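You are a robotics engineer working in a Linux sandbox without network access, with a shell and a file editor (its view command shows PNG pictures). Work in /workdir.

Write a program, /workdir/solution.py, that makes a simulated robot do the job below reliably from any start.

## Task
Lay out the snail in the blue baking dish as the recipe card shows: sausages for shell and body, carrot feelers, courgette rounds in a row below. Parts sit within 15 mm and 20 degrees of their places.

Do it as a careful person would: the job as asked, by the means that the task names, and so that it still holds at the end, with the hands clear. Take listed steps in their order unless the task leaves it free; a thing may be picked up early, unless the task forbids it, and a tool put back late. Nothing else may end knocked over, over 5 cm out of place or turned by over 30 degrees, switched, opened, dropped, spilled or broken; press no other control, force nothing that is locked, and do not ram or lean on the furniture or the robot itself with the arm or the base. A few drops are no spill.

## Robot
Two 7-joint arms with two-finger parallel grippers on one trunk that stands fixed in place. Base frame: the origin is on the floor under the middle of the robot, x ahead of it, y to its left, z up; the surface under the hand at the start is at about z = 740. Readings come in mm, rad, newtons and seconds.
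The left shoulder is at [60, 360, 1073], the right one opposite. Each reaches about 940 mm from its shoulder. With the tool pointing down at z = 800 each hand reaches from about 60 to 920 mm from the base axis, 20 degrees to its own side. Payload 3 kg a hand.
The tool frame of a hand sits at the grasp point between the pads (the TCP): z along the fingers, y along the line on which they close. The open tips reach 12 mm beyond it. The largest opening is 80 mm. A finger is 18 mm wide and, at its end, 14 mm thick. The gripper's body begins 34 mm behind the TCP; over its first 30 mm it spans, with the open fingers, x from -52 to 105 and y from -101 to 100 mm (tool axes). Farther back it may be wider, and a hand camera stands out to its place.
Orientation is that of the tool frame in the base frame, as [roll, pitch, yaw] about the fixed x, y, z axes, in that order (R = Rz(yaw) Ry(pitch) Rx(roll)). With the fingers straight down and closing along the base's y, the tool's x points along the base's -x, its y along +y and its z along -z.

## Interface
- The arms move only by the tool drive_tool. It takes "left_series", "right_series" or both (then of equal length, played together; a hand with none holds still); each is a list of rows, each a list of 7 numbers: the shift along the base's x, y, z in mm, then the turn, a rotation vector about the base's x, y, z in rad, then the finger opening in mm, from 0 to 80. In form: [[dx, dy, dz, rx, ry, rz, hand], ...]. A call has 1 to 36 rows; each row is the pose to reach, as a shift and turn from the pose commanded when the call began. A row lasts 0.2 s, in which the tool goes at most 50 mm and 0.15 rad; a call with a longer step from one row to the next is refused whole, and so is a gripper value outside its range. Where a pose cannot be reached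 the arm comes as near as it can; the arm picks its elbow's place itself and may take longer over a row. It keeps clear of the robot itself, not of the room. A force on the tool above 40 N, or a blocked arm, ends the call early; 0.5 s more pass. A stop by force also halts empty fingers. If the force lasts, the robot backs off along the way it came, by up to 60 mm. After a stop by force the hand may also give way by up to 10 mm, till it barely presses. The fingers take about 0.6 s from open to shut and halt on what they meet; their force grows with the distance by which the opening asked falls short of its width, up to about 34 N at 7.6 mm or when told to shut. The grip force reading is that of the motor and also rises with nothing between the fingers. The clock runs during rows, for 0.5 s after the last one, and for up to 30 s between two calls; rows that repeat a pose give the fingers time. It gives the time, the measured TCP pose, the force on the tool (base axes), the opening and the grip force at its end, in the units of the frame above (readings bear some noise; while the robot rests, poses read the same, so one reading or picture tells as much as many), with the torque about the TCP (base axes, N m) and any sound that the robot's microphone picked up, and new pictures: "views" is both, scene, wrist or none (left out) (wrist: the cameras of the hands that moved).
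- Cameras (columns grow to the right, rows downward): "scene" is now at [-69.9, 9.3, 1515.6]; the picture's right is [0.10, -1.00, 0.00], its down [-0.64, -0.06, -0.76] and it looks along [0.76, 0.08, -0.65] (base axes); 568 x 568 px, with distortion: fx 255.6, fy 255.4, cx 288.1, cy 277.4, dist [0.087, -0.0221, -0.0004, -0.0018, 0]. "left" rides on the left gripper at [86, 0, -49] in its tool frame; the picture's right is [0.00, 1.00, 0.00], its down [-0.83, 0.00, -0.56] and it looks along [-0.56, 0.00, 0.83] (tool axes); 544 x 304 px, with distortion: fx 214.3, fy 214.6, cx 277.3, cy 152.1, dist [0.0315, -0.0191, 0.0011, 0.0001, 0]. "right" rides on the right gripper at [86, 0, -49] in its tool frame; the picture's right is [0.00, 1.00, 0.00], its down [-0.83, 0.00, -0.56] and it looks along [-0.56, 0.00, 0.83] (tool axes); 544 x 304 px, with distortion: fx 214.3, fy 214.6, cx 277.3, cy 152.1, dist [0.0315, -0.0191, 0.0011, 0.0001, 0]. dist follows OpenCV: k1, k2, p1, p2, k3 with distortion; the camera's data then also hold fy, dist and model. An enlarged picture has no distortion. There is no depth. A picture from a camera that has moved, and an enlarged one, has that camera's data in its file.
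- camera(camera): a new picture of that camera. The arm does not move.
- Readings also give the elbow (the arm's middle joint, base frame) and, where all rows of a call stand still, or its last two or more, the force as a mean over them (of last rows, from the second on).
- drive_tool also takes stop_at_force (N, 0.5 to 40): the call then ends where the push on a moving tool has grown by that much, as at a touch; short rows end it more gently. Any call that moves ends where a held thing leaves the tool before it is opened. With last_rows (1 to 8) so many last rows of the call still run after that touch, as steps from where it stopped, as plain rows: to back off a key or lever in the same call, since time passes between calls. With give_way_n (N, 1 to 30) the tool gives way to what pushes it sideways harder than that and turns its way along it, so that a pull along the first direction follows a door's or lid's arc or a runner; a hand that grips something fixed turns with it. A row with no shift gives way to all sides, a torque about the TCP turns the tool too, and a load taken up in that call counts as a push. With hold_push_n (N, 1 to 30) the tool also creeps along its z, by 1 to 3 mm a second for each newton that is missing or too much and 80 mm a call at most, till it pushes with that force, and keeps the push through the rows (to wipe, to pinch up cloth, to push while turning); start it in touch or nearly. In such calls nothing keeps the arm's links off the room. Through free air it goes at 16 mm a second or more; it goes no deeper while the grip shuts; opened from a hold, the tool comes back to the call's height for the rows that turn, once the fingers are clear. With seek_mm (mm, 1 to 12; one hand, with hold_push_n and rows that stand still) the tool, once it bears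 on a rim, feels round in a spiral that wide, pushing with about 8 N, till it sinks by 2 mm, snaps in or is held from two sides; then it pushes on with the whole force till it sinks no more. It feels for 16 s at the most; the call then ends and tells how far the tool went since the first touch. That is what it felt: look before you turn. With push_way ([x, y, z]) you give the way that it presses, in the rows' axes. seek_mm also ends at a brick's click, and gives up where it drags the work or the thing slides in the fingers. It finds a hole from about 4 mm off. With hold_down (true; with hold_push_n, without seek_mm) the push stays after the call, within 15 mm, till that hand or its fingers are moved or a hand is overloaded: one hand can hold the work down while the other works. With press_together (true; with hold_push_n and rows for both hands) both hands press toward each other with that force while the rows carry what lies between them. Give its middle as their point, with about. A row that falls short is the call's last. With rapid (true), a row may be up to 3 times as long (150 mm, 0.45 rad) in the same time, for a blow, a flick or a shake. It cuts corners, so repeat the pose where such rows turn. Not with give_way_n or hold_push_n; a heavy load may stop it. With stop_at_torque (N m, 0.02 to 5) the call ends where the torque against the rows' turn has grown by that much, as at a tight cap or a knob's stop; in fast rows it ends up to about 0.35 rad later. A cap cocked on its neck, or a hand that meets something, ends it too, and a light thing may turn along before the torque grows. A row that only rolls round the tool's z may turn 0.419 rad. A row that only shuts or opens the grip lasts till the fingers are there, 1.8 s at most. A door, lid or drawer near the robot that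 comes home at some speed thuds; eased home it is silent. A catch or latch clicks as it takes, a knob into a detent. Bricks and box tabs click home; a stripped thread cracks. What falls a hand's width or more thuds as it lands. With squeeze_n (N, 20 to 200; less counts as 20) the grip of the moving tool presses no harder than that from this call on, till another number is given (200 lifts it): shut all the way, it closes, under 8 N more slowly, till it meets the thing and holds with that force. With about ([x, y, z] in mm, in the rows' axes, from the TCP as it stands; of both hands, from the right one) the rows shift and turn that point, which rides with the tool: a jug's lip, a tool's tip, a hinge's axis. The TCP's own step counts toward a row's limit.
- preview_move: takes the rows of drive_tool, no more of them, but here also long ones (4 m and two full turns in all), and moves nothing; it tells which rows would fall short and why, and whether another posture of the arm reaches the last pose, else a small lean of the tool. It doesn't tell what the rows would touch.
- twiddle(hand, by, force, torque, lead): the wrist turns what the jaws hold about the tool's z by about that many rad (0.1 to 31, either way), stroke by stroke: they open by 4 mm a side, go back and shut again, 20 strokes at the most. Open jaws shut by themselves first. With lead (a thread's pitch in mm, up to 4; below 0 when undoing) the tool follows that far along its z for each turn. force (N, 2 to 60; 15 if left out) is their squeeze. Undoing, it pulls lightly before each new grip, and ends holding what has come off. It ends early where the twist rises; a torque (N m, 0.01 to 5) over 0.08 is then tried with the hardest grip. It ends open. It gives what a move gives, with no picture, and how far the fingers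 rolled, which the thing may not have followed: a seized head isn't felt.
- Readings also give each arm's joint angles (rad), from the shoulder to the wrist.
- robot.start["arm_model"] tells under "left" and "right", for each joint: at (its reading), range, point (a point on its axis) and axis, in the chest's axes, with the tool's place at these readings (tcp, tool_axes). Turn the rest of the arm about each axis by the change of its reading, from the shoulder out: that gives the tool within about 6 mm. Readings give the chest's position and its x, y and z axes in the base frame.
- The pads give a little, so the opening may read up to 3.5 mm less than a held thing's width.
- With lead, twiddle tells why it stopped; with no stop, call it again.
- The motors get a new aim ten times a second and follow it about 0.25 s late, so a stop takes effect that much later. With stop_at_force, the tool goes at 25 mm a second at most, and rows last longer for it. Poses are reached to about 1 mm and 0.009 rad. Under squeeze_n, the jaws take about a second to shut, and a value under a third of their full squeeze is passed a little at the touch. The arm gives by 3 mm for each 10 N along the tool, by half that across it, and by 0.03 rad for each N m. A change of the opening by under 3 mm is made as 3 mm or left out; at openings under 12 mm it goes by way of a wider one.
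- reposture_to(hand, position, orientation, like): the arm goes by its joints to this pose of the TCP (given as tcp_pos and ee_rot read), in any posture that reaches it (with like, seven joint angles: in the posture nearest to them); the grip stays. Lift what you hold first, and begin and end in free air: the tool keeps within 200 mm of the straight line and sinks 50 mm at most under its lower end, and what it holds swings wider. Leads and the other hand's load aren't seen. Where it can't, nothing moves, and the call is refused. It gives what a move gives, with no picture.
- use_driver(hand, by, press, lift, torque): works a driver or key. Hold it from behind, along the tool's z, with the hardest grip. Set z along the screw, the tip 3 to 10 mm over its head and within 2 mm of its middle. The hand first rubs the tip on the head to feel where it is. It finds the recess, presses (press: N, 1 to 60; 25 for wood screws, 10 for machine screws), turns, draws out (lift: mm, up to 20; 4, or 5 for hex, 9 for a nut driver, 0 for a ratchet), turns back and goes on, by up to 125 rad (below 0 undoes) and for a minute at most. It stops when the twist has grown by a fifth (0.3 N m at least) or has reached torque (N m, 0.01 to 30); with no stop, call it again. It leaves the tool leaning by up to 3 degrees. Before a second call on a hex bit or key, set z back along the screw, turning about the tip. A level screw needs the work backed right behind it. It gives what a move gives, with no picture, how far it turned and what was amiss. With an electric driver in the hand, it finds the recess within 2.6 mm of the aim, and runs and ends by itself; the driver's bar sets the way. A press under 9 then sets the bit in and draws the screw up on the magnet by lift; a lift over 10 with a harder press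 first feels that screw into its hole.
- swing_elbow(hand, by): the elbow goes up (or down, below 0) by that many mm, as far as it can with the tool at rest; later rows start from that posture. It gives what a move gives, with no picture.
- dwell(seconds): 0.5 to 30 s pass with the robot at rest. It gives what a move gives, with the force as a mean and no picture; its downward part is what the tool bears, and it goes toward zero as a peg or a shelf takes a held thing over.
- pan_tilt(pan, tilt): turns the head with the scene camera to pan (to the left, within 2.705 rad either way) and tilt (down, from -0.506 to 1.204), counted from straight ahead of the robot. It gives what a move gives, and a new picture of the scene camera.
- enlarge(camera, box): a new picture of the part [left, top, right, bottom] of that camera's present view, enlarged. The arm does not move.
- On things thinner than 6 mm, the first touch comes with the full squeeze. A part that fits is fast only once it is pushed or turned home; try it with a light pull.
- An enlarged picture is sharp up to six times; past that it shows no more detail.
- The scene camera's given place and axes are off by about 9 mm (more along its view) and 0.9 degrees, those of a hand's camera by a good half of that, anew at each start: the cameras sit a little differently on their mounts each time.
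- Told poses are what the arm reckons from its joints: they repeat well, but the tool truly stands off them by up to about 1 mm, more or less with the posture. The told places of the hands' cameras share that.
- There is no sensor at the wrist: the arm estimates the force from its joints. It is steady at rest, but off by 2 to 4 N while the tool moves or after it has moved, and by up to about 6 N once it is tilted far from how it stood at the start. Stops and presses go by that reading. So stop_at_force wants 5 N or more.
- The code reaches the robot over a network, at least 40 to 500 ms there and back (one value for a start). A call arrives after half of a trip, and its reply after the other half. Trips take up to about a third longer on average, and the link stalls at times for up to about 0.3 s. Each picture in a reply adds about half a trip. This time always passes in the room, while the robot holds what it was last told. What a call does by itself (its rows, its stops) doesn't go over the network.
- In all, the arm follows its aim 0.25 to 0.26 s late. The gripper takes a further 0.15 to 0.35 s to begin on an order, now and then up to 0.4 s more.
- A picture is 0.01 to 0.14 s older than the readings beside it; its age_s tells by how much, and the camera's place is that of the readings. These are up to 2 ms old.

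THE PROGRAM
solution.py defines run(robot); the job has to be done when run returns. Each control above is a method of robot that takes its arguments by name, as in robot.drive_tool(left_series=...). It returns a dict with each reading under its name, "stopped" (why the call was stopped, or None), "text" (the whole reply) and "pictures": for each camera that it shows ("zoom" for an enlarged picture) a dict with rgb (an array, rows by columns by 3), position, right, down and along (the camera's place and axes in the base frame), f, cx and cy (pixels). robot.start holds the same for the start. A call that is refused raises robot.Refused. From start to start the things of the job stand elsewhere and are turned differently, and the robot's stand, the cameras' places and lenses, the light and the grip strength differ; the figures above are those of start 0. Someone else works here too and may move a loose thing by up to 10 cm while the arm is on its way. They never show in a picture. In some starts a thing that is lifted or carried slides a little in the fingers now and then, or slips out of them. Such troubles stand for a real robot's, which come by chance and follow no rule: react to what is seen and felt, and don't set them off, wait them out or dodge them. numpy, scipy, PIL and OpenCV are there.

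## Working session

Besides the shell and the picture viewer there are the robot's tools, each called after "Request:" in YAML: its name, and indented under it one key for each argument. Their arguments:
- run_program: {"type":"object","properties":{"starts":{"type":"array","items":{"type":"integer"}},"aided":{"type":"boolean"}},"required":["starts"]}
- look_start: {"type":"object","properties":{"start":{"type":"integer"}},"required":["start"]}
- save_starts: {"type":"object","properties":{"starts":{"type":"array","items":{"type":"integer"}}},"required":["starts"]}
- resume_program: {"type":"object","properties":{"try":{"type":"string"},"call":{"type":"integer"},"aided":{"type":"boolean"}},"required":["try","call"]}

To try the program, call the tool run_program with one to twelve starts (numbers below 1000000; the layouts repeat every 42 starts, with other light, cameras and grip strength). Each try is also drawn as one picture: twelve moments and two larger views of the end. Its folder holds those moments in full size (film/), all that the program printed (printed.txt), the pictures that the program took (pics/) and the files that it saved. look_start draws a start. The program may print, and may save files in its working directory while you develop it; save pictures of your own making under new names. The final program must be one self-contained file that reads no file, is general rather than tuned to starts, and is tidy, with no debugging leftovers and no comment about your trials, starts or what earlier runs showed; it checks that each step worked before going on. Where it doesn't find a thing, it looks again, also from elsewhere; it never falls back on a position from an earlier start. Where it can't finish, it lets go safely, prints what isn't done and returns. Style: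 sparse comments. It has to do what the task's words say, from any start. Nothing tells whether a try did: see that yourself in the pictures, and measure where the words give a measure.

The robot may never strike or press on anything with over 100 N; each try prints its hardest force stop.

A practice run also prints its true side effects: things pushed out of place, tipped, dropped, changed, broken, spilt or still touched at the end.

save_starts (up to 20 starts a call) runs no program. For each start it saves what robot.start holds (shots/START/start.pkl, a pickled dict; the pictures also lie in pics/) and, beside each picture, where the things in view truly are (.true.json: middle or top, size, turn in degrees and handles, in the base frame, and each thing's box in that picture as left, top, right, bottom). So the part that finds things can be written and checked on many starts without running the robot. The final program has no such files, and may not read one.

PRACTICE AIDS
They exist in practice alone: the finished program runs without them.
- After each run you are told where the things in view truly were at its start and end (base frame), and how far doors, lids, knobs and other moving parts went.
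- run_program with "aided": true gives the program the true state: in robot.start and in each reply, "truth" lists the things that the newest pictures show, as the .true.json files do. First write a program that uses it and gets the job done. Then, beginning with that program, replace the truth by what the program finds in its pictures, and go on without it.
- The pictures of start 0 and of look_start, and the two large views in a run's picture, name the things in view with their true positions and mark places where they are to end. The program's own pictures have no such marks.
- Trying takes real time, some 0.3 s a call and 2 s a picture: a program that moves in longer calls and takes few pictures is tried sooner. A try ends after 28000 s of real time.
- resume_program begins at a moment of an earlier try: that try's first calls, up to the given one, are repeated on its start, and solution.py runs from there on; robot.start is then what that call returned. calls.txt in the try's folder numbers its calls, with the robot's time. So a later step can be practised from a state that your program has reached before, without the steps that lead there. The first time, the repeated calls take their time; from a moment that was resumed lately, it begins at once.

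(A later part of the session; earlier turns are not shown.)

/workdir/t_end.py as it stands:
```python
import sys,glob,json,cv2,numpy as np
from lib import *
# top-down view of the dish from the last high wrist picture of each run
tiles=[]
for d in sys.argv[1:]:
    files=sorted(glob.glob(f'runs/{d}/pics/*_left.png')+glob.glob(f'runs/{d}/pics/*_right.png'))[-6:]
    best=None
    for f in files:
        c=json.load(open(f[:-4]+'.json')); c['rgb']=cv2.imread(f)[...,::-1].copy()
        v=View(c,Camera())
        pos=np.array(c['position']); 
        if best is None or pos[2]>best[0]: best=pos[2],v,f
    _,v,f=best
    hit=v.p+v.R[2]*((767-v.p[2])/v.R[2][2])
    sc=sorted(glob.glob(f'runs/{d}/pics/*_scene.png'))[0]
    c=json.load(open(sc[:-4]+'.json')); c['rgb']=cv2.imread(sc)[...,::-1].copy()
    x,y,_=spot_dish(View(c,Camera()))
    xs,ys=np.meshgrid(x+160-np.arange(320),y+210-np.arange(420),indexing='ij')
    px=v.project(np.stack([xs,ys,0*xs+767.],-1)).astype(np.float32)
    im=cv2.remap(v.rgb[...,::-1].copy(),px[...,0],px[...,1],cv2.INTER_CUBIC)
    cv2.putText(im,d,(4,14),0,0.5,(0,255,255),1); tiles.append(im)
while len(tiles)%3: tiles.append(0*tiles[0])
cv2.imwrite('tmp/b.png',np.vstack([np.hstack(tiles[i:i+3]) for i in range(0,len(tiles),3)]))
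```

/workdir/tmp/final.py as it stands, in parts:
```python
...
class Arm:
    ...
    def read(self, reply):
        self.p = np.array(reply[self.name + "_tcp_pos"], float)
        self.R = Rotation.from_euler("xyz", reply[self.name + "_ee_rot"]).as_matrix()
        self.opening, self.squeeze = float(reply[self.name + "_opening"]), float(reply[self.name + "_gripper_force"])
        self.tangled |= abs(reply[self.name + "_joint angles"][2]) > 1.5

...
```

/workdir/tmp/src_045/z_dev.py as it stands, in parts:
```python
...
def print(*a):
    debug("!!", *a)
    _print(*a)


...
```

```bash
cd /workdir; export OMP_NUM_THREADS=1; for d in runs/046_*; do echo "== $d"; grep -h "!!\|turn over\|drag\|END\|set-down stop\|aim cost" $d/debug.txt | cut -c1-170; done; python t_end.py $(ls runs | grep ^046_)
```

```text
== runs/046_start114
[147]    aim cost 2.6 shift [-6.  2. -0.]
[161]    aim cost 2.2 shift [ 4. -4. -0.]
[183]   turn over short [743.2 -81.4 767. ] cost 4.5 left [-24.5  10.4   8.9]
[246]   drag carrot [ 900.2 -248.6  746.5] 83 now 1000.0 cost 2.1 by [ 10. -40.   0.] 8
[279] END ro:1/0 ro:2/0 ro:2/0 ro:3/0 ro:1/0 ro:2/0 ro:1/0 ho:2/1 ti:1/9 lo:4/1 lo:7/0 sh:5/2 sh:4/1 st:2/0 st:1/0 ca:2/1 ca:2/1 DISH 719.039881560407 22.31186467624633 0
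[279] !! The snail is laid out.
== runs/046_start115
[97]    aim cost 2.0 shift [-6.  0. -0.]
[124]    aim cost 2.3 shift [-2.  6. -0.]
[132]    set-down stop [-0.4 -0.5  2.1] 
[143]    set-down stop [0.3 0.1 2.5] 
[161]   turn over short [696.7 -33.8 767. ] cost 5.1 left [-24.7  10.4   5.9]
[199]    aim cost 2.4 shift [-2. -6. -0.]
[246] END ro:0/0 ro:4/0 ro:2/0 ro:3/0 ro:3/0 ro:4/0 ro:0/0 ho:1/2 ti:5/0 lo:5/1 lo:8/2 sh:1/2 sh:6/1 st:3/0 st:1/0 ca:1/0 ca:2/0 DISH 670.5293851460533 71.1138992064989 0
[246] !! The snail is laid out.
== runs/046_start47
[120]    aim cost 2.1 shift [ 4.  4. -0.]
[161]    aim cost 2.0 shift [-4.  4. -0.]
[177]    aim cost 1.6 shift [ 4. -4. -0.]
[195]    aim cost 2.1 shift [-6. -2. -0.]
[243] END ro:2/0 ro:1/0 ro:3/0 ro:3/0 ro:4/0 ro:4/0 ro:1/0 ho:1/0 ti:1/6 lo:6/1 lo:5/1 sh:6/1 sh:6/1 st:3/0 st:1/0 ca:1/1 ca:1/0 DISH 670.9124627163711 119.19656421723555
[243] !! The snail is laid out.
== runs/046_start53
[118]    aim cost 3.4 shift [ 4.  6. -0.]
[126]    aim cost 1.7 shift [-4.  4. -0.]
[134]    aim cost 1.8 shift [ 4. -4. -0.]
[143]    aim cost 1.9 shift [-4. -4. -0.]
[194] END ro:1/0 ro:3/0 ro:3/0 ro:2/0 ro:4/0 ro:4/0 ro:1/0 ho:2/2 ti:0/0 lo:8/1 lo:6/0 sh:5/0 sh:6/1 st:3/1 st:2/0 ca:1/1 ca:1/0 DISH 720.3985969249565 70.08718603367393 
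[194] !! The snail is laid out.
== runs/046_start56
[20] !! Trouble: something seems to have moved.
[26]    set-down stop [0.6 0.2 2. ] 
[93]    set-down stop [0.6 0.1 2.3] 
[96] !! Trouble: something seems to have moved.
[101]    set-down stop [ 0.5 -0.9  1.8] 
[125]    aim cost 2.9 shift [ 4.  6. -0.]
[133]    aim cost 1.9 shift [-2.  4. -0.]
[140]    aim cost 1.7 shift [ 4. -2. -0.]
[196] END ro:2/0 ro:4/0 ro:4/0 ro:4/0 ro:4/0 ro:5/0 ro:1/0 ho:1/4 ti:2/2 lo:8/1 lo:5/0 sh:5/0 sh:2/1 st:3/0 st:1/0 ca:3/0 ca:2/0 DISH 670.8988682588985 70.21026980938075 
[196] !! The snail is laid out.
== runs/046_start57
[105]    aim cost 1.6 shift [ 2.  4. -0.]
[144]    aim cost 2.6 shift [-6. -2. -0.]
[191] END ro:0/0 ro:2/0 ro:2/0 ro:3/0 ro:3/0 ro:1/0 ro:4/0 ho:2/2 ti:3/1 lo:4/1 lo:4/1 sh:5/1 sh:8/1 st:2/0 st:2/0 ca:1/1 ca:0/0 DISH 670.0481705240876 69.39913394775562 
[191] !! The snail is laid out.
== runs/046_start58
[121]    aim cost 2.6 shift [ 2.  6. -0.]
[128]    aim cost 1.6 shift [-4.  2. -0.]
[150]    aim cost 2.6 shift [-2. -6. -0.]
[203] END ro:1/0 ro:1/0 ro:3/0 ro:3/0 ro:4/0 ro:2/0 ro:1/0 ho:1/0 ti:3/1 lo:7/0 lo:4/1 sh:4/1 sh:6/0 st:3/0 st:1/1 ca:1/1 ca:1/0 DISH 670.2960921689116 70.39030482476545 
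[203] !! The snail is laid out.
== runs/046_start59
[107]    aim cost 1.8 shift [ 4.  4. -0.]
[121]    aim cost 1.7 shift [-4.  4. -0.]
[135]    aim cost 3.0 shift [ 6. -2. -0.]
[152]    aim cost 1.8 shift [-4. -4. -0.]
[205] END ro:1/0 ro:3/0 ro:2/0 ro:3/0 ro:3/0 ro:2/0 ro:1/0 ho:0/1 ti:2/7 lo:5/3 lo:6/1 sh:6/1 sh:6/1 st:2/0 st:3/0 ca:4/1 ca:1/1 DISH 719.2971649495577 19.25969060691995 
[205] !! The snail is laid out.
== runs/046_start61
[110]    aim cost 2.0 shift [ 4.  4. -0.]
[117]    aim cost 1.7 shift [-4.  4. -0.]
[125]    aim cost 1.5 shift [ 4. -2. -0.]
[132]    aim cost 2.1 shift [-4. -4. -0.]
[179] END ro:1/0 ro:3/0 ro:3/0 ro:3/0 ro:3/0 ro:2/0 ro:0/0 ho:1/2 ti:2/1 lo:6/0 lo:7/0 sh:3/1 sh:6/0 st:2/0 st:2/1 ca:1/0 ca:1/0 DISH 670.4341283832638 69.90508769822452 
[179] !! The snail is laid out.
== runs/046_start63
[97]    aim cost 1.9 shift [ 4.  4. -0.]
[116]    aim cost 2.2 shift [-4.  4. -0.]
[180] END ro:1/0 ro:1/0 ro:3/0 ro:3/0 ro:3/0 ro:2/0 ro:1/0 ho:1/1 ti:2/0 lo:6/0 lo:6/0 sh:3/0 sh:4/1 st:3/0 st:1/0 ca:3/0 ca:2/0 DISH 720.6698619494138 20.092847916928314
[180] !! The snail is laid out.
== runs/046_start64
[116]    aim cost 2.1 shift [-6.  2. -0.]
[123]    aim cost 1.7 shift [ 4. -2. -0.]
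[130]    aim cost 2.2 shift [-4. -4. -0.]
[180] END ro:2/0 ro:1/0 ro:3/0 ro:1/0 ro:4/0 ro:5/0 ro:0/0 ho:1/1 ti:1/1 lo:6/1 lo:7/2 sh:6/1 sh:6/1 st:3/0 st:3/0 ca:1/0 ca:2/1 DISH 720.2128017587911 119.91063344870402
[180] !! The snail is laid out.
== runs/046_start72
[91]    set-down stop [ 0.3 -0.3  1.6] 
[124]    aim cost 2.6 shift [ 2.  6. -0.]
[139]    aim cost 1.7 shift [-4.  4. -0.]
[153]    aim cost 2.0 shift [ 4. -4. -0.]
[174]   turn over short [746.7 -82.7 767. ] cost 4.5 left [-24.5  10.4   8.9]
[212]    aim cost 2.8 shift [-4. -6. -0.]
[244]   drag carrot [ 901.4 -249.1  746.5] 82 now 1000.0 cost 2.1 by [ 10. -40.   0.] 8
[277] END ro:3/0 ro:2/0 ro:3/0 ro:3/0 ro:3/0 ro:4/0 ro:2/0 ho:1/2 ti:2/0 lo:8/1 lo:7/1 sh:6/1 sh:6/1 st:2/0 st:1/1 ca:1/0 ca:2/0 DISH 721.1086886971725 21.43547236883134 
[277] !! The snail is laid out.
```

View /workdir/tmp/b.png

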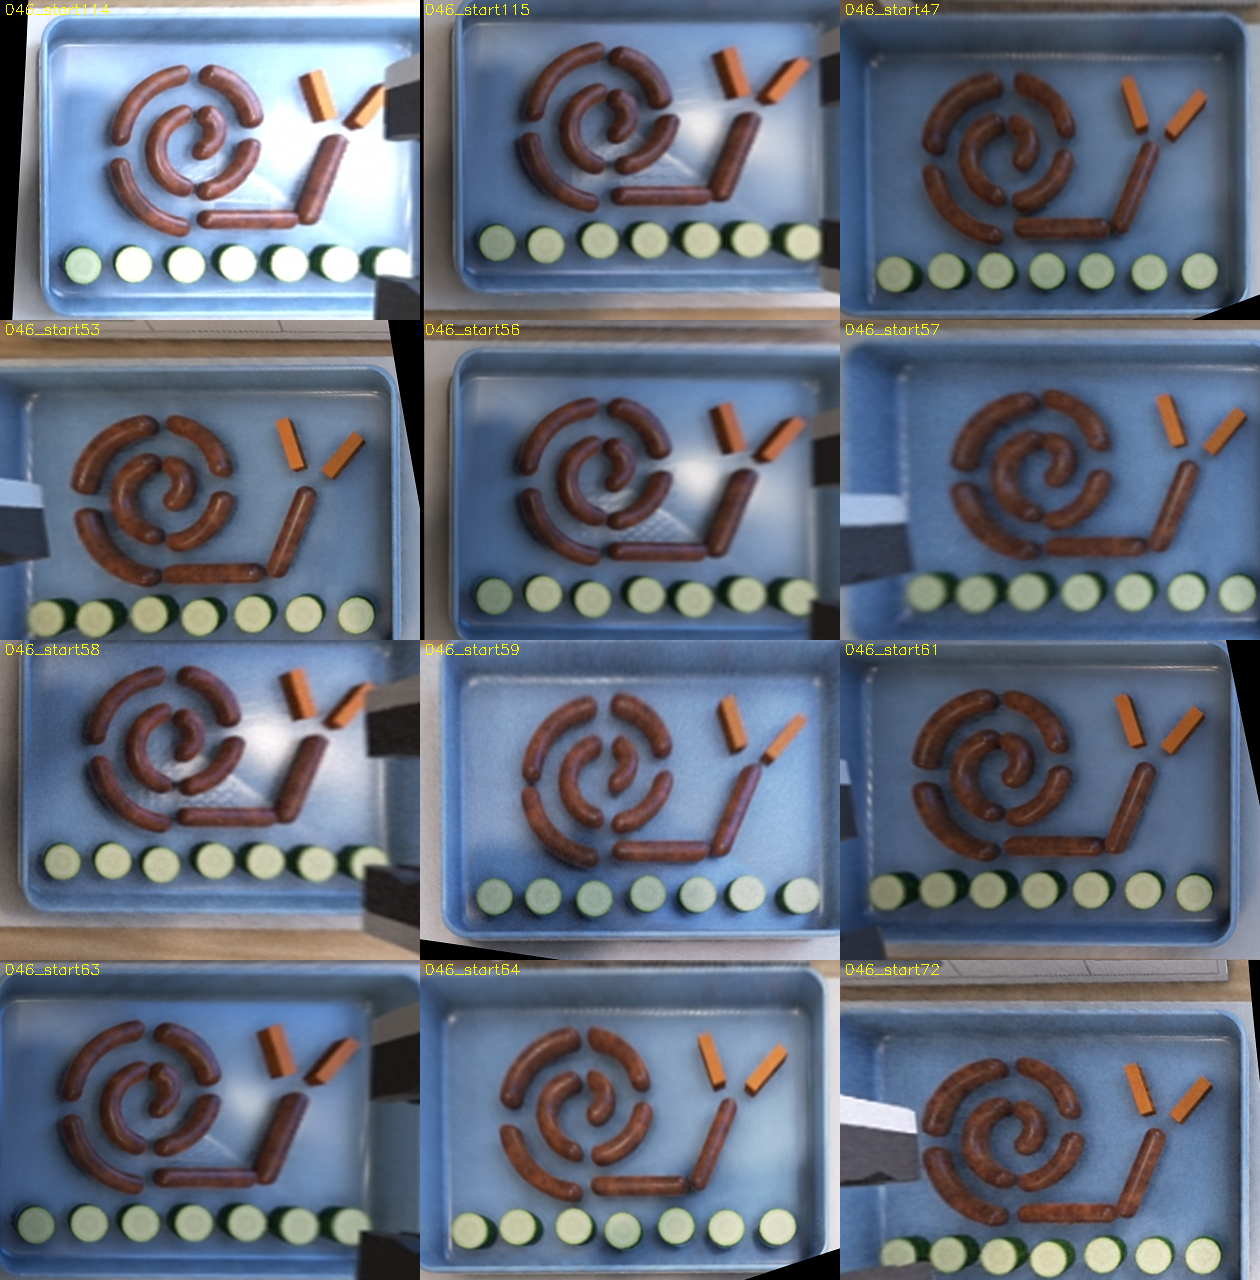

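```bash
cd /workdir; export OMP_NUM_THREADS=1; cp -r src tmp/src_046; cat final.sh; ./final.sh tmp/final.py; wc tmp/final.py; awk 'length>120' tmp/final.py; grep -n "debug\|_tb\|open(\|pickle\|truth\|start [0-9]" tmp/final.py; grep -n "#" tmp/final.py; python - <<'E'
import ast,re,collections
src=open('tmp/final.py').read(); t=ast.parse(src)
names=collections.Counter(re.findall(r'[A-Za-z_]\w*',src))
for n in ast.walk(t):
    if isinstance(n,(ast.FunctionDef,ast.ClassDef)) and names[n.name]<2: print('unused def',n.name)
    if isinstance(n,ast.alias) and names[(n.asname or n.name)]<2: print('unused import',n.name)
    if isinstance(n,ast.Attribute) and isinstance(n.ctx,ast.Store) and names[n.attr]<2: print('unused attr',n.attr)
for f in ast.walk(t):
    if isinstance(f,ast.FunctionDef):
        st={n.id for n in ast.walk(f) if isinstance(n,ast.Name) and isinstance(n.ctx,ast.Store)}|{a.arg for a in f.args.args}
        ld={n.id for n in ast.walk(f) if isinstance(n,ast.Name) and isinstance(n.ctx,ast.Load)}
        u=st-ld-{'_','self'}
        if u: print(f.name,u)
for n in t.body:
    if isinstance(n,ast.Assign):
        for m in ast.walk(n.targets[0]):
            if isinstance(m,ast.Name) and names[m.id]<2: print('unused const',m.id)
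E
sed -n '/^class Job/,$p' tmp/final.py | sed -n '1,60p;395,470p'
```

```text
#!/bin/sh
cat src/[a-e]_*.py | grep -v -E 'debug\(|^ *_d = ' > ${1:-solution.py}
python -m py_compile ${1:-solution.py}
 1689  9898 82333 tmp/final.py
16:# The card's view from above, step by step: kind, middle (right of and above the dish's middle), turn in degrees.
26:# ---------------------------------------------------------------- geometry
355:# ---------------------------------------------------------------- vision
803:# ---------------------------------------------------------------- arms
957:# ---------------------------------------------------------------- planning
1116:    tipping = (0.42 if part.kind == "round" else 0.32) * np.sign(askew) * (abs(askew) > 0.4)  # so that it falls flat
1215:# ---------------------------------------------------------------- the job
1217:# Where a hand looks from: ahead of, outward of and above the board's middle; the tool's turn and lean.
1221:ASIDE = (105.0, 25.0)  # right of the shell: where a pale sausage is compared with the laid ones, in the same light
1256:    # ------------------------------------------------------------ looking
1348:    # ------------------------------------------------------------ handling
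1377:        self.world.failed_grasps.append(grasp)  # till it has worked
1598:    # ------------------------------------------------------------ the recipe
unused def run
unused def __len__
unused def __getitem__
sliding {'body'}
floating {'body'}
extent {'along'}
class Job:
    def __init__(self, robot):
        self.robot, self.world, self.dish_moved, self.doubted = robot, None, False, set()
        self.arms = [Arm(robot, "left", 1), Arm(robot, "right", -1)]
        self.laid, self.tries, self.last, self.troubles = {}, dict.fromkeys(SLOTS, 0), None, 0

    def attempt(self, step, *arguments):
        """Do a step; if it goes wrong, say so and give False."""
        try:
            step(*arguments)
            return True
        except (Mishap, self.robot.Refused, ValueError, IndexError) as trouble:
            print(f"Trouble: {trouble}.")
            self.troubles += 1
            return False

    def park(self, arm):
        if arm.at(arm.rest, DOWN):
            return
        if self.world:
            arm.travel(self.world, arm.rest, DOWN)
        elif arm.move((arm.rest, DOWN)):
            raise Mishap(f"the {arm.name} hand can't move aside")

    def use(self, arm):
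        self.park(self.arms[arm is self.arms[0]])
        if arm.tangled and not arm.load:
            arm.untangle(self.world)

    def nearest_arm(self, p):
        return min(self.arms, key=lambda arm: norm(arm.shoulder - p))

    # ------------------------------------------------------------ looking

    def find_dish(self):
        for arm in self.arms:
            self.park(arm)
        for pan, tilt in ((None, None), (0.0, 0.8), (0.3, 0.65), (-0.3, 0.65), (0.0, 0.5)):
            reply = self.robot.camera(camera="scene") if pan is None else self.robot.pan_tilt(pan=pan, tilt=tilt)
            place = spot_dish(View(reply["pictures"]["scene"], Camera()))
            if place:
                return place
        raise Mishap("the blue dish isn't in sight")

    def look_over(self, arm, stations, twist=0.0):
        self.use(arm)
        board = self.world.board
        return [arm.look(self.world, board.world(np.array([ahead, arm.side * outward, above])), turn + twist, lean)
                for ahead, outward, above, turn, lean in stations]

    def survey(self, stations=SURVEY, twist=0.0):
        first, second = sorted(self.arms, key=lambda arm: arm.at(arm.rest, DOWN))
        return self.look_over(first, stations, twist) + self.look_over(second, stations, twist)

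    def begin(self):
        self.world = world = World(*self.find_dish())
        views = self.survey()
        calibrate(world, views)
        if agreement(world, world.dish, views)[0] < 0.6:
            raise Mishap("the dish isn't where it seemed to be")
        elif parts and parts[0].suspect:
            if world.level(parts[0].p) != FLOOR_Z and self.tries[slot] < 5:
                return self.shift(parts, aside)
            self.tries[slot], parts[0].relays, parts[0].suspect = 0, 0, False
            self.inspect()
        elif parts and self.in_place(parts[0], slot, strict):
            self.laid[slot] = parts[0]
        elif parts:
            skin = goal.world(goal.shape.skin)
            blockers = [part for part in free if part is not parts[0] and part.distance(skin).min() < 14]
            self.shift(blockers or parts, None if blockers else goal)

    def fill(self, slot):
        while self.tries[slot] < 14 and self.troubles < 40:
            if not self.attempt(self.advance, slot):
                self.recover()
            if slot in self.laid or all(part.kind != slot[0] or part.searches >= 3 or part in self.laid.values()
                                        for part in self.world.parts):
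                return
            self.tries[slot] += 1

    def missing(self, slots=SLOTS):
        return [slot for slot in slots if slot not in self.laid or not self.in_place(self.laid[slot], slot)]

    def inspect(self):
        views = self.survey(SURVEY[:3])
        self.confirm_dish(views)
        adjust(self.world, [self.world.dish], views, (8, 5, 3, 2), sliding)
        for part in self.world.contents():
            chosen = best_views(part, views, least=0.4)
            if len(chosen) > 1:
                found, quality = fit(self.world, part, chosen, (6, 4, 3, 2), part)
                adopt(part, found)
                part.known = quality > 0.55
        for part, pale in paleness(self.world, self.world.contents(), views).items():
            part.tone, paler = pale, pale > max(0.3, part.other_tone - 0.15)
            part.suspect = part.upside_down = paler and part.shape.rocks and part.flips < 4
        self.laid = {slot: part for slot, part in self.laid.items() if not part.upside_down}
        self.locate()

    def work(self):
        for _ in range(3):
            if self.attempt(self.begin):
                break
            self.recover()
        else:
            return
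        slots = []
        for step in RECIPE:
            slots += step
            for _ in range(3):
                for slot in slots + step:
                    self.fill(slot)
                if self.attempt(self.inspect) and not self.missing(slots):
                    break
                self.recover()
                for part in self.world.parts:
                    part.searches = min(part.searches, 2)


def run(robot):
    job = Job(robot)
    try:
        job.work()
    finally:
        job.recover()
        for arm in job.arms:
            job.attempt(job.park, arm)
    for kind, right, above, _ in job.missing():
        print(f"Not done: the {kind} {right:.0f} mm right of and {above:.0f} mm above the dish's middle.")
    if not job.missing():
        print("The snail is laid out.")
```

Request:
run_program:
  starts: [126,127,128,129,130,132,133,134,135,138,139,144]

```text
start 126: the program ran to its end; ended at 591 s after 195 calls; force stops 1, the hardest at 54 N; side effects: none; picture: runs/047_start126/film.png
truly, at the start (base frame, mm): tight curled sausage middle [489.0, 475.0, 753.0], turned 84.0 degrees; horseshoe sausage middle [740.0, 325.0, 761.0], turned 0.0 degrees; short curved sausage middle [467.0, 315.0, 753.0], turned 172.0 degrees; short curved sausage middle [795.0, 480.0, 761.0], turned 120.0 degrees; long curved sausage middle [720.0, 453.0, 761.0], turned -104.0 degrees; long curved sausage middle [554.0, 397.0, 761.0], turned 28.0 degrees; straight sausage middle [549.0, -256.0, 761.0], turned -130.0 degrees; straight sausage middle [740.0, -322.0, 761.0], turned 0.0 degrees; carrot stick middle [698.0, -373.0, 754.0], turned 127.0 degrees; carrot stick middle [837.0, -218.0, 758.0], turned 41.0 degrees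; courgette round middle [773.0, -173.0, 759.0], turned -42.0 degrees; courgette round middle [634.0, -295.0, 759.0], turned 100.0 degrees; courgette round middle [678.0, -170.0, 759.0], turned 95.0 degrees; courgette round middle [828.0, -332.0, 759.0], turned 49.0 degrees; courgette round middle [605.0, -175.0, 759.0], turned 110.0 degrees; courgette round middle [603.0, -372.0, 754.0], turned -147.0 degrees
truly, at the end (base frame, mm): tight curled sausage middle [705.0, 94.0, 767.0], turned -179.0 degrees; horseshoe sausage middle [688.0, 135.0, 767.0], turned -1.0 degrees; short curved sausage middle [745.0, 71.0, 767.0], turned -135.0 degrees; short curved sausage middle [666.0, 71.0, 767.0], turned 135.0 degrees; long curved sausage middle [739.0, 160.0, 767.0], turned -45.0 degrees; long curved sausage middle [639.0, 160.0, 767.0], turned 46.0 degrees; straight sausage middle [619.0, 60.0, 767.0], turned -90.0 degrees; straight sausage middle [659.0, -15.0, 767.0], turned -22.0 degrees; carrot stick middle [733.0, -68.0, 764.0], turned 140.0 degrees; carrot stick middle [742.0, -16.0, 764.0], turned 18.0 degrees; courgette round middle [574.0, 72.0, 765.0], turned -167.0 degrees; courgette round middle [578.0, 121.0, 765.0], turned -3.0 degrees; courgette round middle [574.0, -28.0, 765.0], turned 153.0 degrees; courgette round middle [576.0, 219.0, 765.0], turned 136.0 degrees; courgette round middle [576.0, -80.0, 765.0], turned -146.0 degrees; courgette round middle [576.0, 170.0, 765.0], turned 167.0 degrees
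Trouble: the fingers didn't shut on the tight.
The snail is laid out.

start 127: the program ran to its end; ended at 742 s after 239 calls; force stops 0; side effects: none; picture: runs/047_start127/film.png
truly, at the start (base frame, mm): tight curled sausage middle [533.0, 265.0, 752.0], turned 86.0 degrees; horseshoe sausage middle [877.0, 540.0, 761.0], turned -136.0 degrees; short curved sausage middle [545.0, 378.0, 760.0], turned 24.0 degrees; short curved sausage middle [716.0, 432.0, 761.0], turned 85.0 degrees; long curved sausage middle [737.0, 556.0, 759.0], turned 101.0 degrees; long curved sausage middle [592.0, 503.0, 761.0], turned 69.0 degrees; straight sausage middle [514.0, -194.0, 749.0], turned -72.0 degrees; straight sausage middle [790.0, -272.0, 761.0], turned 0.0 degrees; carrot stick middle [901.0, -191.0, 755.0], turned 31.0 degrees; carrot stick middle [703.0, -322.0, 746.0], turned -170.0 degrees; courgette round middle [784.0, -107.0, 759.0], turned -13.0 degrees; courgette round middle [879.0, -268.0, 759.0], turned 147.0 degrees; courgette round middle [720.0, -125.0, 759.0], turned 10.0 degrees; courgette round middle [772.0, -205.0, 759.0], turned 0.0 degrees; courgette round middle [516.0, -89.0, 747.0], turned -38.0 degrees; courgette round middle [657.0, -216.0, 759.0], turned 160.0 degrees
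truly, at the end (base frame, mm): tight curled sausage middle [753.0, 142.0, 767.0], turned -180.0 degrees; horseshoe sausage middle [739.0, 184.0, 767.0], turned 1.0 degrees; short curved sausage middle [717.0, 117.0, 767.0], turned 135.0 degrees; short curved sausage middle [795.0, 121.0, 767.0], turned -135.0 degrees; long curved sausage middle [688.0, 208.0, 767.0], turned 45.0 degrees; long curved sausage middle [787.0, 211.0, 767.0], turned -45.0 degrees; straight sausage middle [670.0, 103.0, 767.0], turned -90.0 degrees; straight sausage middle [709.0, 31.0, 767.0], turned -22.0 degrees; carrot stick middle [793.0, 33.0, 764.0], turned 18.0 degrees; carrot stick middle [785.0, -20.0, 764.0], turned 140.0 degrees; courgette round middle [628.0, 118.0, 765.0], turned 44.0 degrees; courgette round middle [625.0, 269.0, 765.0], turned -138.0 degrees; courgette round middle [625.0, 71.0, 765.0], turned -113.0 degrees; courgette round middle [627.0, 223.0, 765.0], turned -120.0 degrees; courgette round middle [628.0, 19.0, 765.0], turned 162.0 degrees; courgette round middle [623.0, 171.0, 765.0], turned -6.0 degrees
Trouble: something seems to have moved.
The snail is laid out.

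start 128: the program ran to its end; ended at 662 s after 217 calls; force stops 0; side effects: none; picture: runs/047_start128/film.png
truly, at the start (base frame, mm): tight curled sausage middle [473.0, 236.0, 749.0], turned -47.0 degrees; horseshoe sausage middle [708.0, 317.0, 761.0], turned -4.0 degrees; short curved sausage middle [628.0, 498.0, 761.0], turned -125.0 degrees; short curved sausage middle [808.0, 458.0, 761.0], turned 24.0 degrees; long curved sausage middle [714.0, 418.0, 761.0], turned -112.0 degrees; long curved sausage middle [449.0, 329.0, 749.0], turned 98.0 degrees; straight sausage middle [572.0, -304.0, 761.0], turned -168.0 degrees; straight sausage middle [716.0, -376.0, 757.0], turned 129.0 degrees; carrot stick middle [800.0, -172.0, 758.0], turned -90.0 degrees; carrot stick middle [830.0, -337.0, 758.0], turned 8.0 degrees; courgette round middle [757.0, -277.0, 759.0], turned -104.0 degrees; courgette round middle [856.0, -206.0, 753.0], turned 147.0 degrees; courgette round middle [847.0, -294.0, 755.0], turned -91.0 degrees; courgette round middle [698.0, -261.0, 759.0], turned 120.0 degrees; courgette round middle [622.0, -162.0, 759.0], turned 22.0 degrees; courgette round middle [605.0, -247.0, 759.0], turned 160.0 degrees
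truly, at the end (base frame, mm): tight curled sausage middle [705.0, 93.0, 767.0], turned 179.0 degrees; horseshoe sausage middle [688.0, 134.0, 767.0], turned 0.0 degrees; short curved sausage middle [668.0, 69.0, 767.0], turned 136.0 degrees; short curved sausage middle [743.0, 68.0, 767.0], turned -137.0 degrees; long curved sausage middle [734.0, 160.0, 767.0], turned -44.0 degrees; long curved sausage middle [637.0, 159.0, 767.0], turned 45.0 degrees; straight sausage middle [618.0, 56.0, 767.0], turned -90.0 degrees; straight sausage middle [658.0, -16.0, 767.0], turned 158.0 degrees; carrot stick middle [740.0, -18.0, 764.0], turned -162.0 degrees; carrot stick middle [731.0, -68.0, 764.0], turned 140.0 degrees; courgette round middle [577.0, 118.0, 765.0], turned -30.0 degrees; courgette round middle [572.0, 171.0, 765.0], turned -71.0 degrees; courgette round middle [575.0, 218.0, 765.0], turned -4.0 degrees; courgette round middle [573.0, 70.0, 765.0], turned -46.0 degrees; courgette round middle [575.0, -83.0, 765.0], turned 134.0 degrees; courgette round middle [577.0, 18.0, 765.0], turned 149.0 degrees
The snail is laid out.

start 129: the program ran to its end; ended at 633 s after 191 calls; force stops 0; side effects: none; picture: runs/047_start129/film.png
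truly, at the start (base frame, mm): tight curled sausage middle [625.0, 376.0, 761.0], turned -155.0 degrees; horseshoe sausage middle [757.0, 353.0, 761.0], turned 178.0 degrees; short curved sausage middle [593.0, 475.0, 761.0], turned -3.0 degrees; short curved sausage middle [805.0, 549.0, 761.0], turned -167.0 degrees; long curved sausage middle [750.0, 464.0, 761.0], turned -165.0 degrees; long curved sausage middle [489.0, 419.0, 755.0], turned -93.0 degrees; straight sausage middle [516.0, -242.0, 761.0], turned -161.0 degrees; straight sausage middle [755.0, -307.0, 761.0], turned -56.0 degrees; carrot stick middle [853.0, -176.0, 753.0], turned -116.0 degrees; carrot stick middle [704.0, -122.0, 758.0], turned -143.0 degrees; courgette round middle [766.0, -131.0, 759.0], turned -154.0 degrees; courgette round middle [735.0, -197.0, 759.0], turned -40.0 degrees; courgette round middle [852.0, -243.0, 754.0], turned -99.0 degrees; courgette round middle [662.0, -286.0, 759.0], turned 155.0 degrees; courgette round middle [473.0, -149.0, 747.0], turned 35.0 degrees; courgette round middle [477.0, -65.0, 747.0], turned -100.0 degrees
truly, at the end (base frame, mm): tight curled sausage middle [705.0, 144.0, 767.0], turned -179.0 degrees; horseshoe sausage middle [688.0, 182.0, 767.0], turned 0.0 degrees; short curved sausage middle [744.0, 119.0, 767.0], turned -136.0 degrees; short curved sausage middle [667.0, 119.0, 767.0], turned 136.0 degrees; long curved sausage middle [735.0, 209.0, 767.0], turned -45.0 degrees; long curved sausage middle [640.0, 208.0, 767.0], turned 45.0 degrees; straight sausage middle [618.0, 106.0, 767.0], turned -90.0 degrees; straight sausage middle [659.0, 31.0, 767.0], turned 158.0 degrees; carrot stick middle [735.0, -22.0,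 764.0], turned 140.0 degrees; carrot stick middle [743.0, 33.0, 764.0], turned -162.0 degrees; courgette round middle [572.0, 121.0, 765.0], turned 67.0 degrees; courgette round middle [577.0, 169.0, 765.0], turned 30.0 degrees; courgette round middle [575.0, 269.0, 765.0], turned -25.0 degrees; courgette round middle [573.0, 221.0, 765.0], turned 75.0 degrees; courgette round middle [577.0, 69.0, 765.0], turned -23.0 degrees; courgette round middle [577.0, 20.0, 765.0], turned 122.0 degrees
The snail is laid out.

start 130: the program ran to its end; ended at 646 s after 214 calls; force stops 0; side effects: none; picture: runs/047_start130/film.png
truly, at the start (base frame, mm): tight curled sausage middle [567.0, 501.0, 761.0], turned 75.0 degrees; horseshoe sausage middle [790.0, 425.0, 761.0], turned 0.0 degrees; short curved sausage middle [665.0, 435.0, 761.0], turned -32.0 degrees; short curved sausage middle [776.0, 596.0, 761.0], turned 84.0 degrees; long curved sausage middle [800.0, 502.0, 761.0], turned 0.0 degrees; long curved sausage middle [668.0, 582.0, 761.0], turned -178.0 degrees; straight sausage middle [504.0, -128.0, 749.0], turned -109.0 degrees; straight sausage middle [807.0, -254.0, 761.0], turned -149.0 degrees; carrot stick middle [911.0, -232.0, 746.0], turned 77.0 degrees; carrot stick middle [886.0, -122.0, 758.0], turned -109.0 degrees; courgette round middle [819.0, -80.0, 759.0], turned -20.0 degrees; courgette round middle [822.0, -171.0, 759.0], turned -148.0 degrees; courgette round middle [720.0, -75.0, 759.0], turned 10.0 degrees; courgette round middle [709.0, -256.0, 759.0], turned 94.0 degrees; courgette round middle [655.0, -75.0, 759.0], turned 110.0 degrees; courgette round middle [664.0, -134.0, 759.0], turned -18.0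 degrees
truly, at the end (base frame, mm): tight curled sausage middle [751.0, 193.0, 767.0], turned 176.0 degrees; horseshoe sausage middle [739.0, 233.0, 767.0], turned 2.0 degrees; short curved sausage middle [791.0, 171.0, 767.0], turned -137.0 degrees; short curved sausage middle [717.0, 167.0, 767.0], turned 135.0 degrees; long curved sausage middle [786.0, 260.0, 767.0], turned -45.0 degrees; long curved sausage middle [688.0, 257.0, 767.0], turned 45.0 degrees; straight sausage middle [667.0, 157.0, 767.0], turned -90.0 degrees; straight sausage middle [707.0, 85.0, 767.0], turned -21.0 degrees; carrot stick middle [781.0, 33.0, 764.0], turned 140.0 degrees; carrot stick middle [793.0, 84.0, 764.0], turned -162.0 degrees; courgette round middle [626.0, 223.0, 765.0], turned -37.0 degrees; courgette round middle [627.0, 269.0, 765.0], turned -78.0 degrees; courgette round middle [625.0, 120.0, 765.0], turned 172.0 degrees; courgette round middle [624.0, 318.0, 765.0], turned 43.0 degrees; courgette round middle [625.0, 20.0, 765.0], turned -138.0 degrees; courgette round middle [626.0, 170.0, 765.0], turned -57.0 degrees
The snail is laid out.

start 132: the program ran to its end; ended at 633 s after 195 calls; force stops 0; side effects: none; picture: runs/047_start132/film.png
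truly, at the start (base frame, mm): tight curled sausage middle [481.0, 199.0, 754.0], turned 171.0 degrees; horseshoe sausage middle [799.0, 225.0, 761.0], turned 9.0 degrees; short curved sausage middle [465.0, 138.0, 749.0], turned -114.0 degrees; short curved sausage middle [710.0, 362.0, 761.0], turned 26.0 degrees; long curved sausage middle [750.0, 302.0, 761.0], turned 0.0 degrees; long curved sausage middle [533.0, 300.0, 761.0], turned 154.0 degrees; straight sausage middle [556.0, -443.0, 761.0], turned 50.0 degrees; straight sausage middle [798.0, -426.0, 761.0], turned 147.0 degrees; carrot stick middle [800.0, -272.0, 758.0], turned -90.0 degrees; carrot stick middle [833.0, -353.0, 758.0], turned 58.0 degrees; courgette round middle [637.0, -370.0, 759.0], turned -44.0 degrees; courgette round middle [735.0, -347.0, 759.0], turned -40.0 degrees; courgette round middle [659.0, -264.0, 759.0], turned 44.0 degrees; courgette round middle [654.0, -468.0, 755.0], turned -1.0 degrees; courgette round middle [488.0, -184.0, 754.0], turned 159.0 degrees; courgette round middle [472.0, -245.0, 747.0], turned 66.0 degrees
truly, at the end (base frame, mm): tight curled sausage middle [706.0, -6.0, 767.0], turned 179.0 degrees; horseshoe sausage middle [688.0, 35.0, 767.0], turned 0.0 degrees; short curved sausage middle [665.0, -28.0, 767.0], turned 134.0 degrees; short curved sausage middle [745.0, -30.0, 767.0], turned -134.0 degrees; long curved sausage middle [738.0, 60.0, 767.0], turned -45.0 degrees; long curved sausage middle [640.0, 60.0, 767.0], turned 45.0 degrees; straight sausage middle [618.0, -44.0, 767.0], turned 90.0 degrees; straight sausage middle [659.0, -115.0, 767.0], turned -22.0 degrees; carrot stick middle [742.0, -116.0, 764.0], turned -162.0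 degrees; carrot stick middle [732.0, -167.0, 764.0], turned -40.0 degrees; courgette round middle [577.0, 19.0, 765.0], turned -150.0 degrees; courgette round middle [577.0, 69.0, 765.0], turned -47.0 degrees; courgette round middle [575.0, -28.0, 765.0], turned 103.0 degrees; courgette round middle [578.0, 119.0, 765.0], turned -176.0 degrees; courgette round middle [574.0, -127.0, 765.0], turned -163.0 degrees; courgette round middle [577.0, -80.0, 765.0], turned -77.0 degrees
Trouble: the right hand didn't get there: stopped in row 2 (right hand): the held thing left the tool; the commanded pose is now the measured one.
The snail is laid out.

start 133: the program ran to its end; ended at 794 s after 257 calls; force stops 0; side effects: none; picture: runs/047_start133/film.png
truly, at the start (base frame, mm): tight curled sausage middle [530.0, 509.0, 752.0], turned 69.0 degrees; horseshoe sausage middle [776.0, 443.0, 761.0], turned -160.0 degrees; short curved sausage middle [652.0, 516.0, 761.0], turned 136.0 degrees; short curved sausage middle [730.0, 560.0, 761.0], turned -103.0 degrees; long curved sausage middle [908.0, 494.0, 749.0], turned -88.0 degrees; long curved sausage middle [515.0, 404.0, 749.0], turned -111.0 degrees; straight sausage middle [577.0, -204.0, 761.0], turned -109.0 degrees; straight sausage middle [863.0, -251.0, 761.0], turned 1.0 degrees; carrot stick middle [850.0, -72.0, 758.0], turned -90.0 degrees; carrot stick middle [897.0, -92.0, 756.0], turned 164.0 degrees; courgette round middle [785.0, -75.0, 759.0], turned -90.0 degrees; courgette round middle [791.0, -173.0, 759.0], turned 62.0 degrees; courgette round middle [705.0, -141.0, 759.0], turned 81.0 degrees; courgette round middle [781.0, -268.0, 755.0], turned -105.0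 degrees; courgette round middle [543.0, 107.0, 756.0], turned -88.0 degrees; courgette round middle [514.0, -24.0, 747.0], turned 2.0 degrees
truly, at the end (base frame, mm): tight curled sausage middle [752.0, 192.0, 767.0], turned 180.0 degrees; horseshoe sausage middle [738.0, 234.0, 767.0], turned 0.0 degrees; short curved sausage middle [794.0, 171.0, 767.0], turned -135.0 degrees; short curved sausage middle [717.0, 167.0, 767.0], turned 136.0 degrees; long curved sausage middle [688.0, 257.0, 767.0], turned 45.0 degrees; long curved sausage middle [788.0, 259.0, 767.0], turned -44.0 degrees; straight sausage middle [670.0, 157.0, 767.0], turned -90.0 degrees; straight sausage middle [709.0, 84.0, 767.0], turned -22.0 degrees; carrot stick middle [793.0, 84.0, 764.0], turned -163.0 degrees; carrot stick middle [782.0, 32.0, 764.0], turned -40.0 degrees; courgette round middle [624.0, 172.0, 765.0], turned 141.0 degrees; courgette round middle [621.0, 272.0, 765.0], turned 29.0 degrees; courgette round middle [625.0, 220.0, 765.0], turned -45.0 degrees; courgette round middle [625.0, 320.0, 765.0], turned -123.0 degrees; courgette round middle [625.0, 70.0, 765.0], turned -46.0 degrees; courgette round middle [628.0, 121.0, 765.0], turned -157.0 degrees
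The snail is laid out.

start 134: the program ran to its end; ended at 592 s after 197 calls; force stops 0; side effects: none; picture: runs/047_start134/film.png
truly, at the start (base frame, mm): tight curled sausage middle [534.0, 450.0, 761.0], turned -135.0 degrees; horseshoe sausage middle [737.0, 477.0, 761.0], turned -77.0 degrees; short curved sausage middle [446.0, 327.0, 749.0], turned -161.0 degrees; short curved sausage middle [633.0, 522.0, 761.0], turned 25.0 degrees; long curved sausage middle [853.0, 516.0, 757.0], turned 107.0 degrees; long curved sausage middle [614.0, 616.0, 754.0], turned -4.0 degrees; straight sausage middle [533.0, -202.0, 761.0], turned 91.0 degrees; straight sausage middle [714.0, -234.0, 761.0], turned 110.0 degrees; carrot stick middle [810.0, -144.0, 758.0], turned -35.0 degrees; carrot stick middle [837.0, -68.0, 758.0], turned -113.0 degrees; courgette round middle [650.0, -209.0, 759.0], turned -62.0 degrees; courgette round middle [793.0, -248.0, 759.0], turned -42.0 degrees; courgette round middle [737.0, -148.0, 759.0], turned -19.0 degrees; courgette round middle [730.0, -60.0, 759.0], turned -33.0 degrees; courgette round middle [459.0, -3.0, 747.0], turned -93.0 degrees; courgette round middle [465.0, -85.0, 747.0], turned 7.0 degrees
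truly, at the end (base frame, mm): tight curled sausage middle [704.0, 194.0, 767.0], turned -179.0 degrees; horseshoe sausage middle [687.0, 234.0, 767.0], turned 1.0 degrees; short curved sausage middle [744.0, 170.0, 767.0], turned -134.0 degrees; short curved sausage middle [665.0, 170.0, 767.0], turned 134.0 degrees; long curved sausage middle [738.0, 257.0, 767.0], turned -45.0 degrees; long curved sausage middle [642.0, 260.0, 767.0], turned 44.0 degrees; straight sausage middle [620.0, 157.0, 767.0], turned 90.0 degrees; straight sausage middle [658.0, 83.0, 767.0], turned -22.0 degrees; carrot stick middle [742.0, 83.0, 764.0], turned 18.0 degrees; carrot stick middle [731.0, 32.0, 764.0], turned 140.0 degrees; courgette round middle [574.0, 270.0, 765.0], turned -166.0 degrees; courgette round middle [574.0, 319.0, 765.0], turned -94.0 degrees; courgette round middle [572.0, 221.0, 765.0], turned -1.0 degrees; courgette round middle [577.0, 168.0, 765.0], turned -19.0 degrees; courgette round middle [575.0, 19.0, 765.0], turned 136.0 degrees; courgette round middle [573.0, 120.0, 765.0], turned -24.0 degrees
The snail is laid out.

start 135: the program ran to its end; ended at 556 s after 181 calls; force stops 0; side effects: none; picture: runs/047_start135/film.png
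truly, at the start (base frame, mm): tight curled sausage middle [464.0, 222.0, 749.0], turned 174.0 degrees; horseshoe sausage middle [740.0, 275.0, 761.0], turned 0.0 degrees; short curved sausage middle [523.0, 322.0, 761.0], turned 66.0 degrees; short curved sausage middle [821.0, 427.0, 761.0], turned -45.0 degrees; long curved sausage middle [698.0, 340.0, 761.0], turned 167.0 degrees; long curved sausage middle [591.0, 463.0, 759.0], turned 101.0 degrees; straight sausage middle [570.0, -403.0, 761.0], turned -45.0 degrees; straight sausage middle [773.0, -404.0, 761.0], turned 115.0 degrees; carrot stick middle [800.0, -222.0, 758.0], turned -90.0 degrees; carrot stick middle [865.0, -379.0, 746.0], turned -115.0 degrees; courgette round middle [852.0, -240.0, 754.0], turned -176.0 degrees; courgette round middle [678.0, -220.0, 759.0], turned 125.0 degrees; courgette round middle [674.0, -294.0, 759.0], turned 175.0 degrees; courgette round middle [849.0, -317.0, 755.0], turned -95.0 degrees; courgette round middle [581.0, -240.0, 759.0], turned -2.0 degrees; courgette round middle [605.0, -297.0, 759.0], turned 160.0 degrees
truly, at the end (base frame, mm): tight curled sausage middle [702.0, 46.0, 767.0], turned 176.0 degrees; horseshoe sausage middle [688.0, 85.0, 767.0], turned 1.0 degrees; short curved sausage middle [744.0, 23.0, 767.0], turned -133.0 degrees; short curved sausage middle [668.0, 21.0, 767.0], turned 136.0 degrees; long curved sausage middle [739.0, 110.0, 767.0], turned -45.0 degrees; long curved sausage middle [639.0, 110.0, 767.0], turned 45.0 degrees; straight sausage middle [620.0, 9.0, 767.0], turned -90.0 degrees; straight sausage middle [660.0, -64.0, 767.0], turned -22.0 degrees; carrot stick middle [742.0, -65.0, 764.0], turned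 -162.0 degrees; carrot stick middle [735.0, -117.0, 764.0], turned 140.0 degrees; courgette round middle [576.0, 124.0, 765.0], turned -34.0 degrees; courgette round middle [577.0, -28.0, 765.0], turned 142.0 degrees; courgette round middle [578.0, 71.0, 765.0], turned -89.0 degrees; courgette round middle [576.0, 171.0, 765.0], turned -109.0 degrees; courgette round middle [578.0, -79.0, 765.0], turned -139.0 degrees; courgette round middle [578.0, 22.0, 765.0], turned 154.0 degrees
The snail is laid out.

start 138: the program ran to its end; ended at 624 s after 192 calls; force stops 0; side effects: none; picture: runs/047_start138/film.png
truly, at the start (base frame, mm): tight curled sausage middle [542.0, 243.0, 761.0], turned -120.0 degrees; horseshoe sausage middle [771.0, 219.0, 761.0], turned 2.0 degrees; short curved sausage middle [617.0, 305.0, 761.0], turned -171.0 degrees; short curved sausage middle [784.0, 304.0, 761.0], turned 52.0 degrees; long curved sausage middle [857.0, 270.0, 749.0], turned 89.0 degrees; long curved sausage middle [549.0, 365.0, 761.0], turned -12.0 degrees; straight sausage middle [559.0, -409.0, 761.0], turned -156.0 degrees; straight sausage middle [846.0, -339.0, 760.0], turned 179.0 degrees; carrot stick middle [761.0, -385.0, 758.0], turned -81.0 degrees; carrot stick middle [694.0, -476.0, 746.0], turned 1.0 degrees; courgette round middle [763.0, -267.0, 759.0], turned 24.0 degrees; courgette round middle [687.0, -348.0, 759.0], turned 81.0 degrees; courgette round middle [851.0, -282.0, 754.0], turned -50.0 degrees; courgette round middle [834.0, -421.0, 759.0], turned -68.0 degrees; courgette round middle [629.0, -324.0, 759.0], turned 178.0 degrees; courgette round middle [472.0, -210.0, 747.0], turned 175.0 degrees
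truly, at the end (base frame, mm): tight curled sausage middle [705.0, -6.0, 767.0], turned -174.0 degrees; horseshoe sausage middle [688.0, 33.0, 767.0], turned -1.0 degrees; short curved sausage middle [668.0, -34.0, 767.0], turned 135.0 degrees; short curved sausage middle [742.0, -31.0, 767.0], turned -135.0 degrees; long curved sausage middle [641.0, 59.0, 767.0], turned 45.0 degrees; long curved sausage middle [738.0, 56.0, 767.0], turned -45.0 degrees; straight sausage middle [619.0, -42.0, 767.0], turned -91.0 degrees; straight sausage middle [659.0, -116.0, 767.0], turned 158.0 degrees; carrot stick middle [742.0, -117.0, 764.0], turned -162.0 degrees; carrot stick middle [733.0, -168.0, 764.0], turned -40.0 degrees; courgette round middle [577.0, -31.0, 765.0], turned 179.0 degrees; courgette round middle [573.0, 22.0, 765.0], turned 47.0 degrees; courgette round middle [575.0, 119.0, 765.0], turned -97.0 degrees; courgette round middle [577.0, 70.0, 765.0], turned -103.0 degrees; courgette round middle [574.0, -129.0, 765.0], turned 157.0 degrees; courgette round middle [575.0, -180.0, 765.0], turned 45.0 degrees
Trouble: something seems to have moved.
The snail is laid out.

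start 139: the program ran to its end; ended at 698 s after 219 calls; force stops 0; side effects: none; picture: runs/047_start139/film.png
truly, at the start (base frame, mm): tight curled sausage middle [501.0, 437.0, 761.0], turned 19.0 degrees; horseshoe sausage middle [800.0, 426.0, 761.0], turned -97.0 degrees; short curved sausage middle [486.0, 330.0, 749.0], turned 90.0 degrees; short curved sausage middle [723.0, 566.0, 761.0], turned -9.0 degrees; long curved sausage middle [817.0, 539.0, 761.0], turned -86.0 degrees; long curved sausage middle [482.0, 528.0, 749.0], turned -80.0 degrees; straight sausage middle [540.0, -204.0, 761.0], turned 179.0 degrees; straight sausage middle [863.0, -166.0, 749.0], turned -83.0 degrees; carrot stick middle [689.0, -217.0, 758.0], turned -121.0 degrees; carrot stick middle [747.0, -176.0, 758.0], turned 90.0 degrees; courgette round middle [783.0, -96.0, 759.0], turned -107.0 degrees; courgette round middle [680.0, -146.0, 759.0], turned -102.0 degrees; courgette round middle [760.0, -267.0, 756.0], turned 158.0 degrees; courgette round middle [664.0, -75.0, 759.0], turned -9.0 degrees; courgette round middle [494.0, -45.0, 756.0], turned -96.0 degrees; courgette round middle [605.0, -147.0, 759.0], turned 160.0 degrees
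truly, at the end (base frame, mm): tight curled sausage middle [699.0, 192.0, 767.0], turned 175.0 degrees; horseshoe sausage middle [688.0, 234.0, 767.0], turned -1.0 degrees; short curved sausage middle [666.0, 167.0, 767.0], turned 136.0 degrees; short curved sausage middle [741.0, 171.0, 767.0], turned -136.0 degrees; long curved sausage middle [737.0, 257.0, 767.0], turned -44.0 degrees; long curved sausage middle [638.0, 259.0, 767.0], turned 45.0 degrees; straight sausage middle [617.0, 157.0, 767.0], turned 90.0 degrees; straight sausage middle [657.0, 84.0, 767.0], turned -22.0 degrees; carrot stick middle [731.0, 31.0, 764.0], turned 140.0 degrees; carrot stick middle [741.0, 83.0, 764.0], turned 18.0 degrees; courgette round middle [576.0, 220.0, 765.0], turned -89.0 degrees; courgette round middle [576.0, 269.0, 765.0], turned 62.0 degrees; courgette round middle [575.0, 319.0, 765.0], turned -57.0 degrees; courgette round middle [576.0, 119.0, 765.0], turned 106.0 degrees; courgette round middle [575.0, 20.0, 765.0], turned -61.0 degrees; courgette round middle [577.0, 170.0, 765.0], turned 169.0 degrees
The snail is laid out.

start 144: the program ran to its end; ended at 551 s after 189 calls; force stops 0; side effects: none; picture: runs/047_start144/film.png
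truly, at the start (base frame, mm): tight curled sausage middle [526.0, 407.0, 749.0], turned -133.0 degrees; horseshoe sausage middle [834.0, 376.0, 761.0], turned 152.0 degrees; short curved sausage middle [534.0, 318.0, 749.0], turned -101.0 degrees; short curved sausage middle [897.0, 486.0, 758.0], turned 18.0 degrees; long curved sausage middle [735.0, 429.0, 761.0], turned -112.0 degrees; long curved sausage middle [588.0, 481.0, 761.0], turned 13.0 degrees; straight sausage middle [535.0, -237.0, 758.0], turned -167.0 degrees; straight sausage middle [794.0, -301.0, 761.0], turned 47.0 degrees; carrot stick middle [887.0, -128.0, 758.0], turned -179.0 degrees; carrot stick middle [798.0, -133.0, 758.0], turned 114.0 degrees; courgette round middle [704.0, -324.0, 754.0], turned -149.0 degrees; courgette round middle [855.0, -177.0, 759.0], turned 2.0 degrees; courgette round middle [706.0, -185.0, 759.0], turned -85.0 degrees; courgette round middle [897.0, -281.0, 756.0], turned 8.0 degrees; courgette round middle [655.0, -125.0, 759.0], turned 110.0 degrees; courgette round middle [538.0, -153.0, 754.0], turned 100.0 degrees
truly, at the end (base frame, mm): tight curled sausage middle [753.0, 146.0, 767.0], turned -180.0 degrees; horseshoe sausage middle [737.0, 185.0, 767.0], turned 1.0 degrees; short curved sausage middle [714.0, 122.0, 767.0], turned 133.0 degrees; short curved sausage middle [791.0, 121.0, 767.0], turned -136.0 degrees; long curved sausage middle [787.0, 209.0, 767.0], turned -45.0 degrees; long curved sausage middle [688.0, 209.0, 767.0], turned 44.0 degrees; straight sausage middle [670.0, 107.0, 767.0], turned -90.0 degrees; straight sausage middle [708.0, 35.0, 767.0], turned -22.0 degrees; carrot stick middle [781.0, -20.0, 764.0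], turned 139.0 degrees; carrot stick middle [790.0, 33.0, 764.0], turned 18.0 degrees; courgette round middle [627.0, 223.0, 765.0], turned -7.0 degrees; courgette round middle [624.0, 170.0, 765.0], turned 106.0 degrees; courgette round middle [627.0, 120.0, 765.0], turned -83.0 degrees; courgette round middle [625.0, 269.0, 765.0], turned -59.0 degrees; courgette round middle [624.0, -30.0, 765.0], turned -140.0 degrees; courgette round middle [626.0, 70.0, 765.0], turned 149.0 degrees
The snail is laid out.
```

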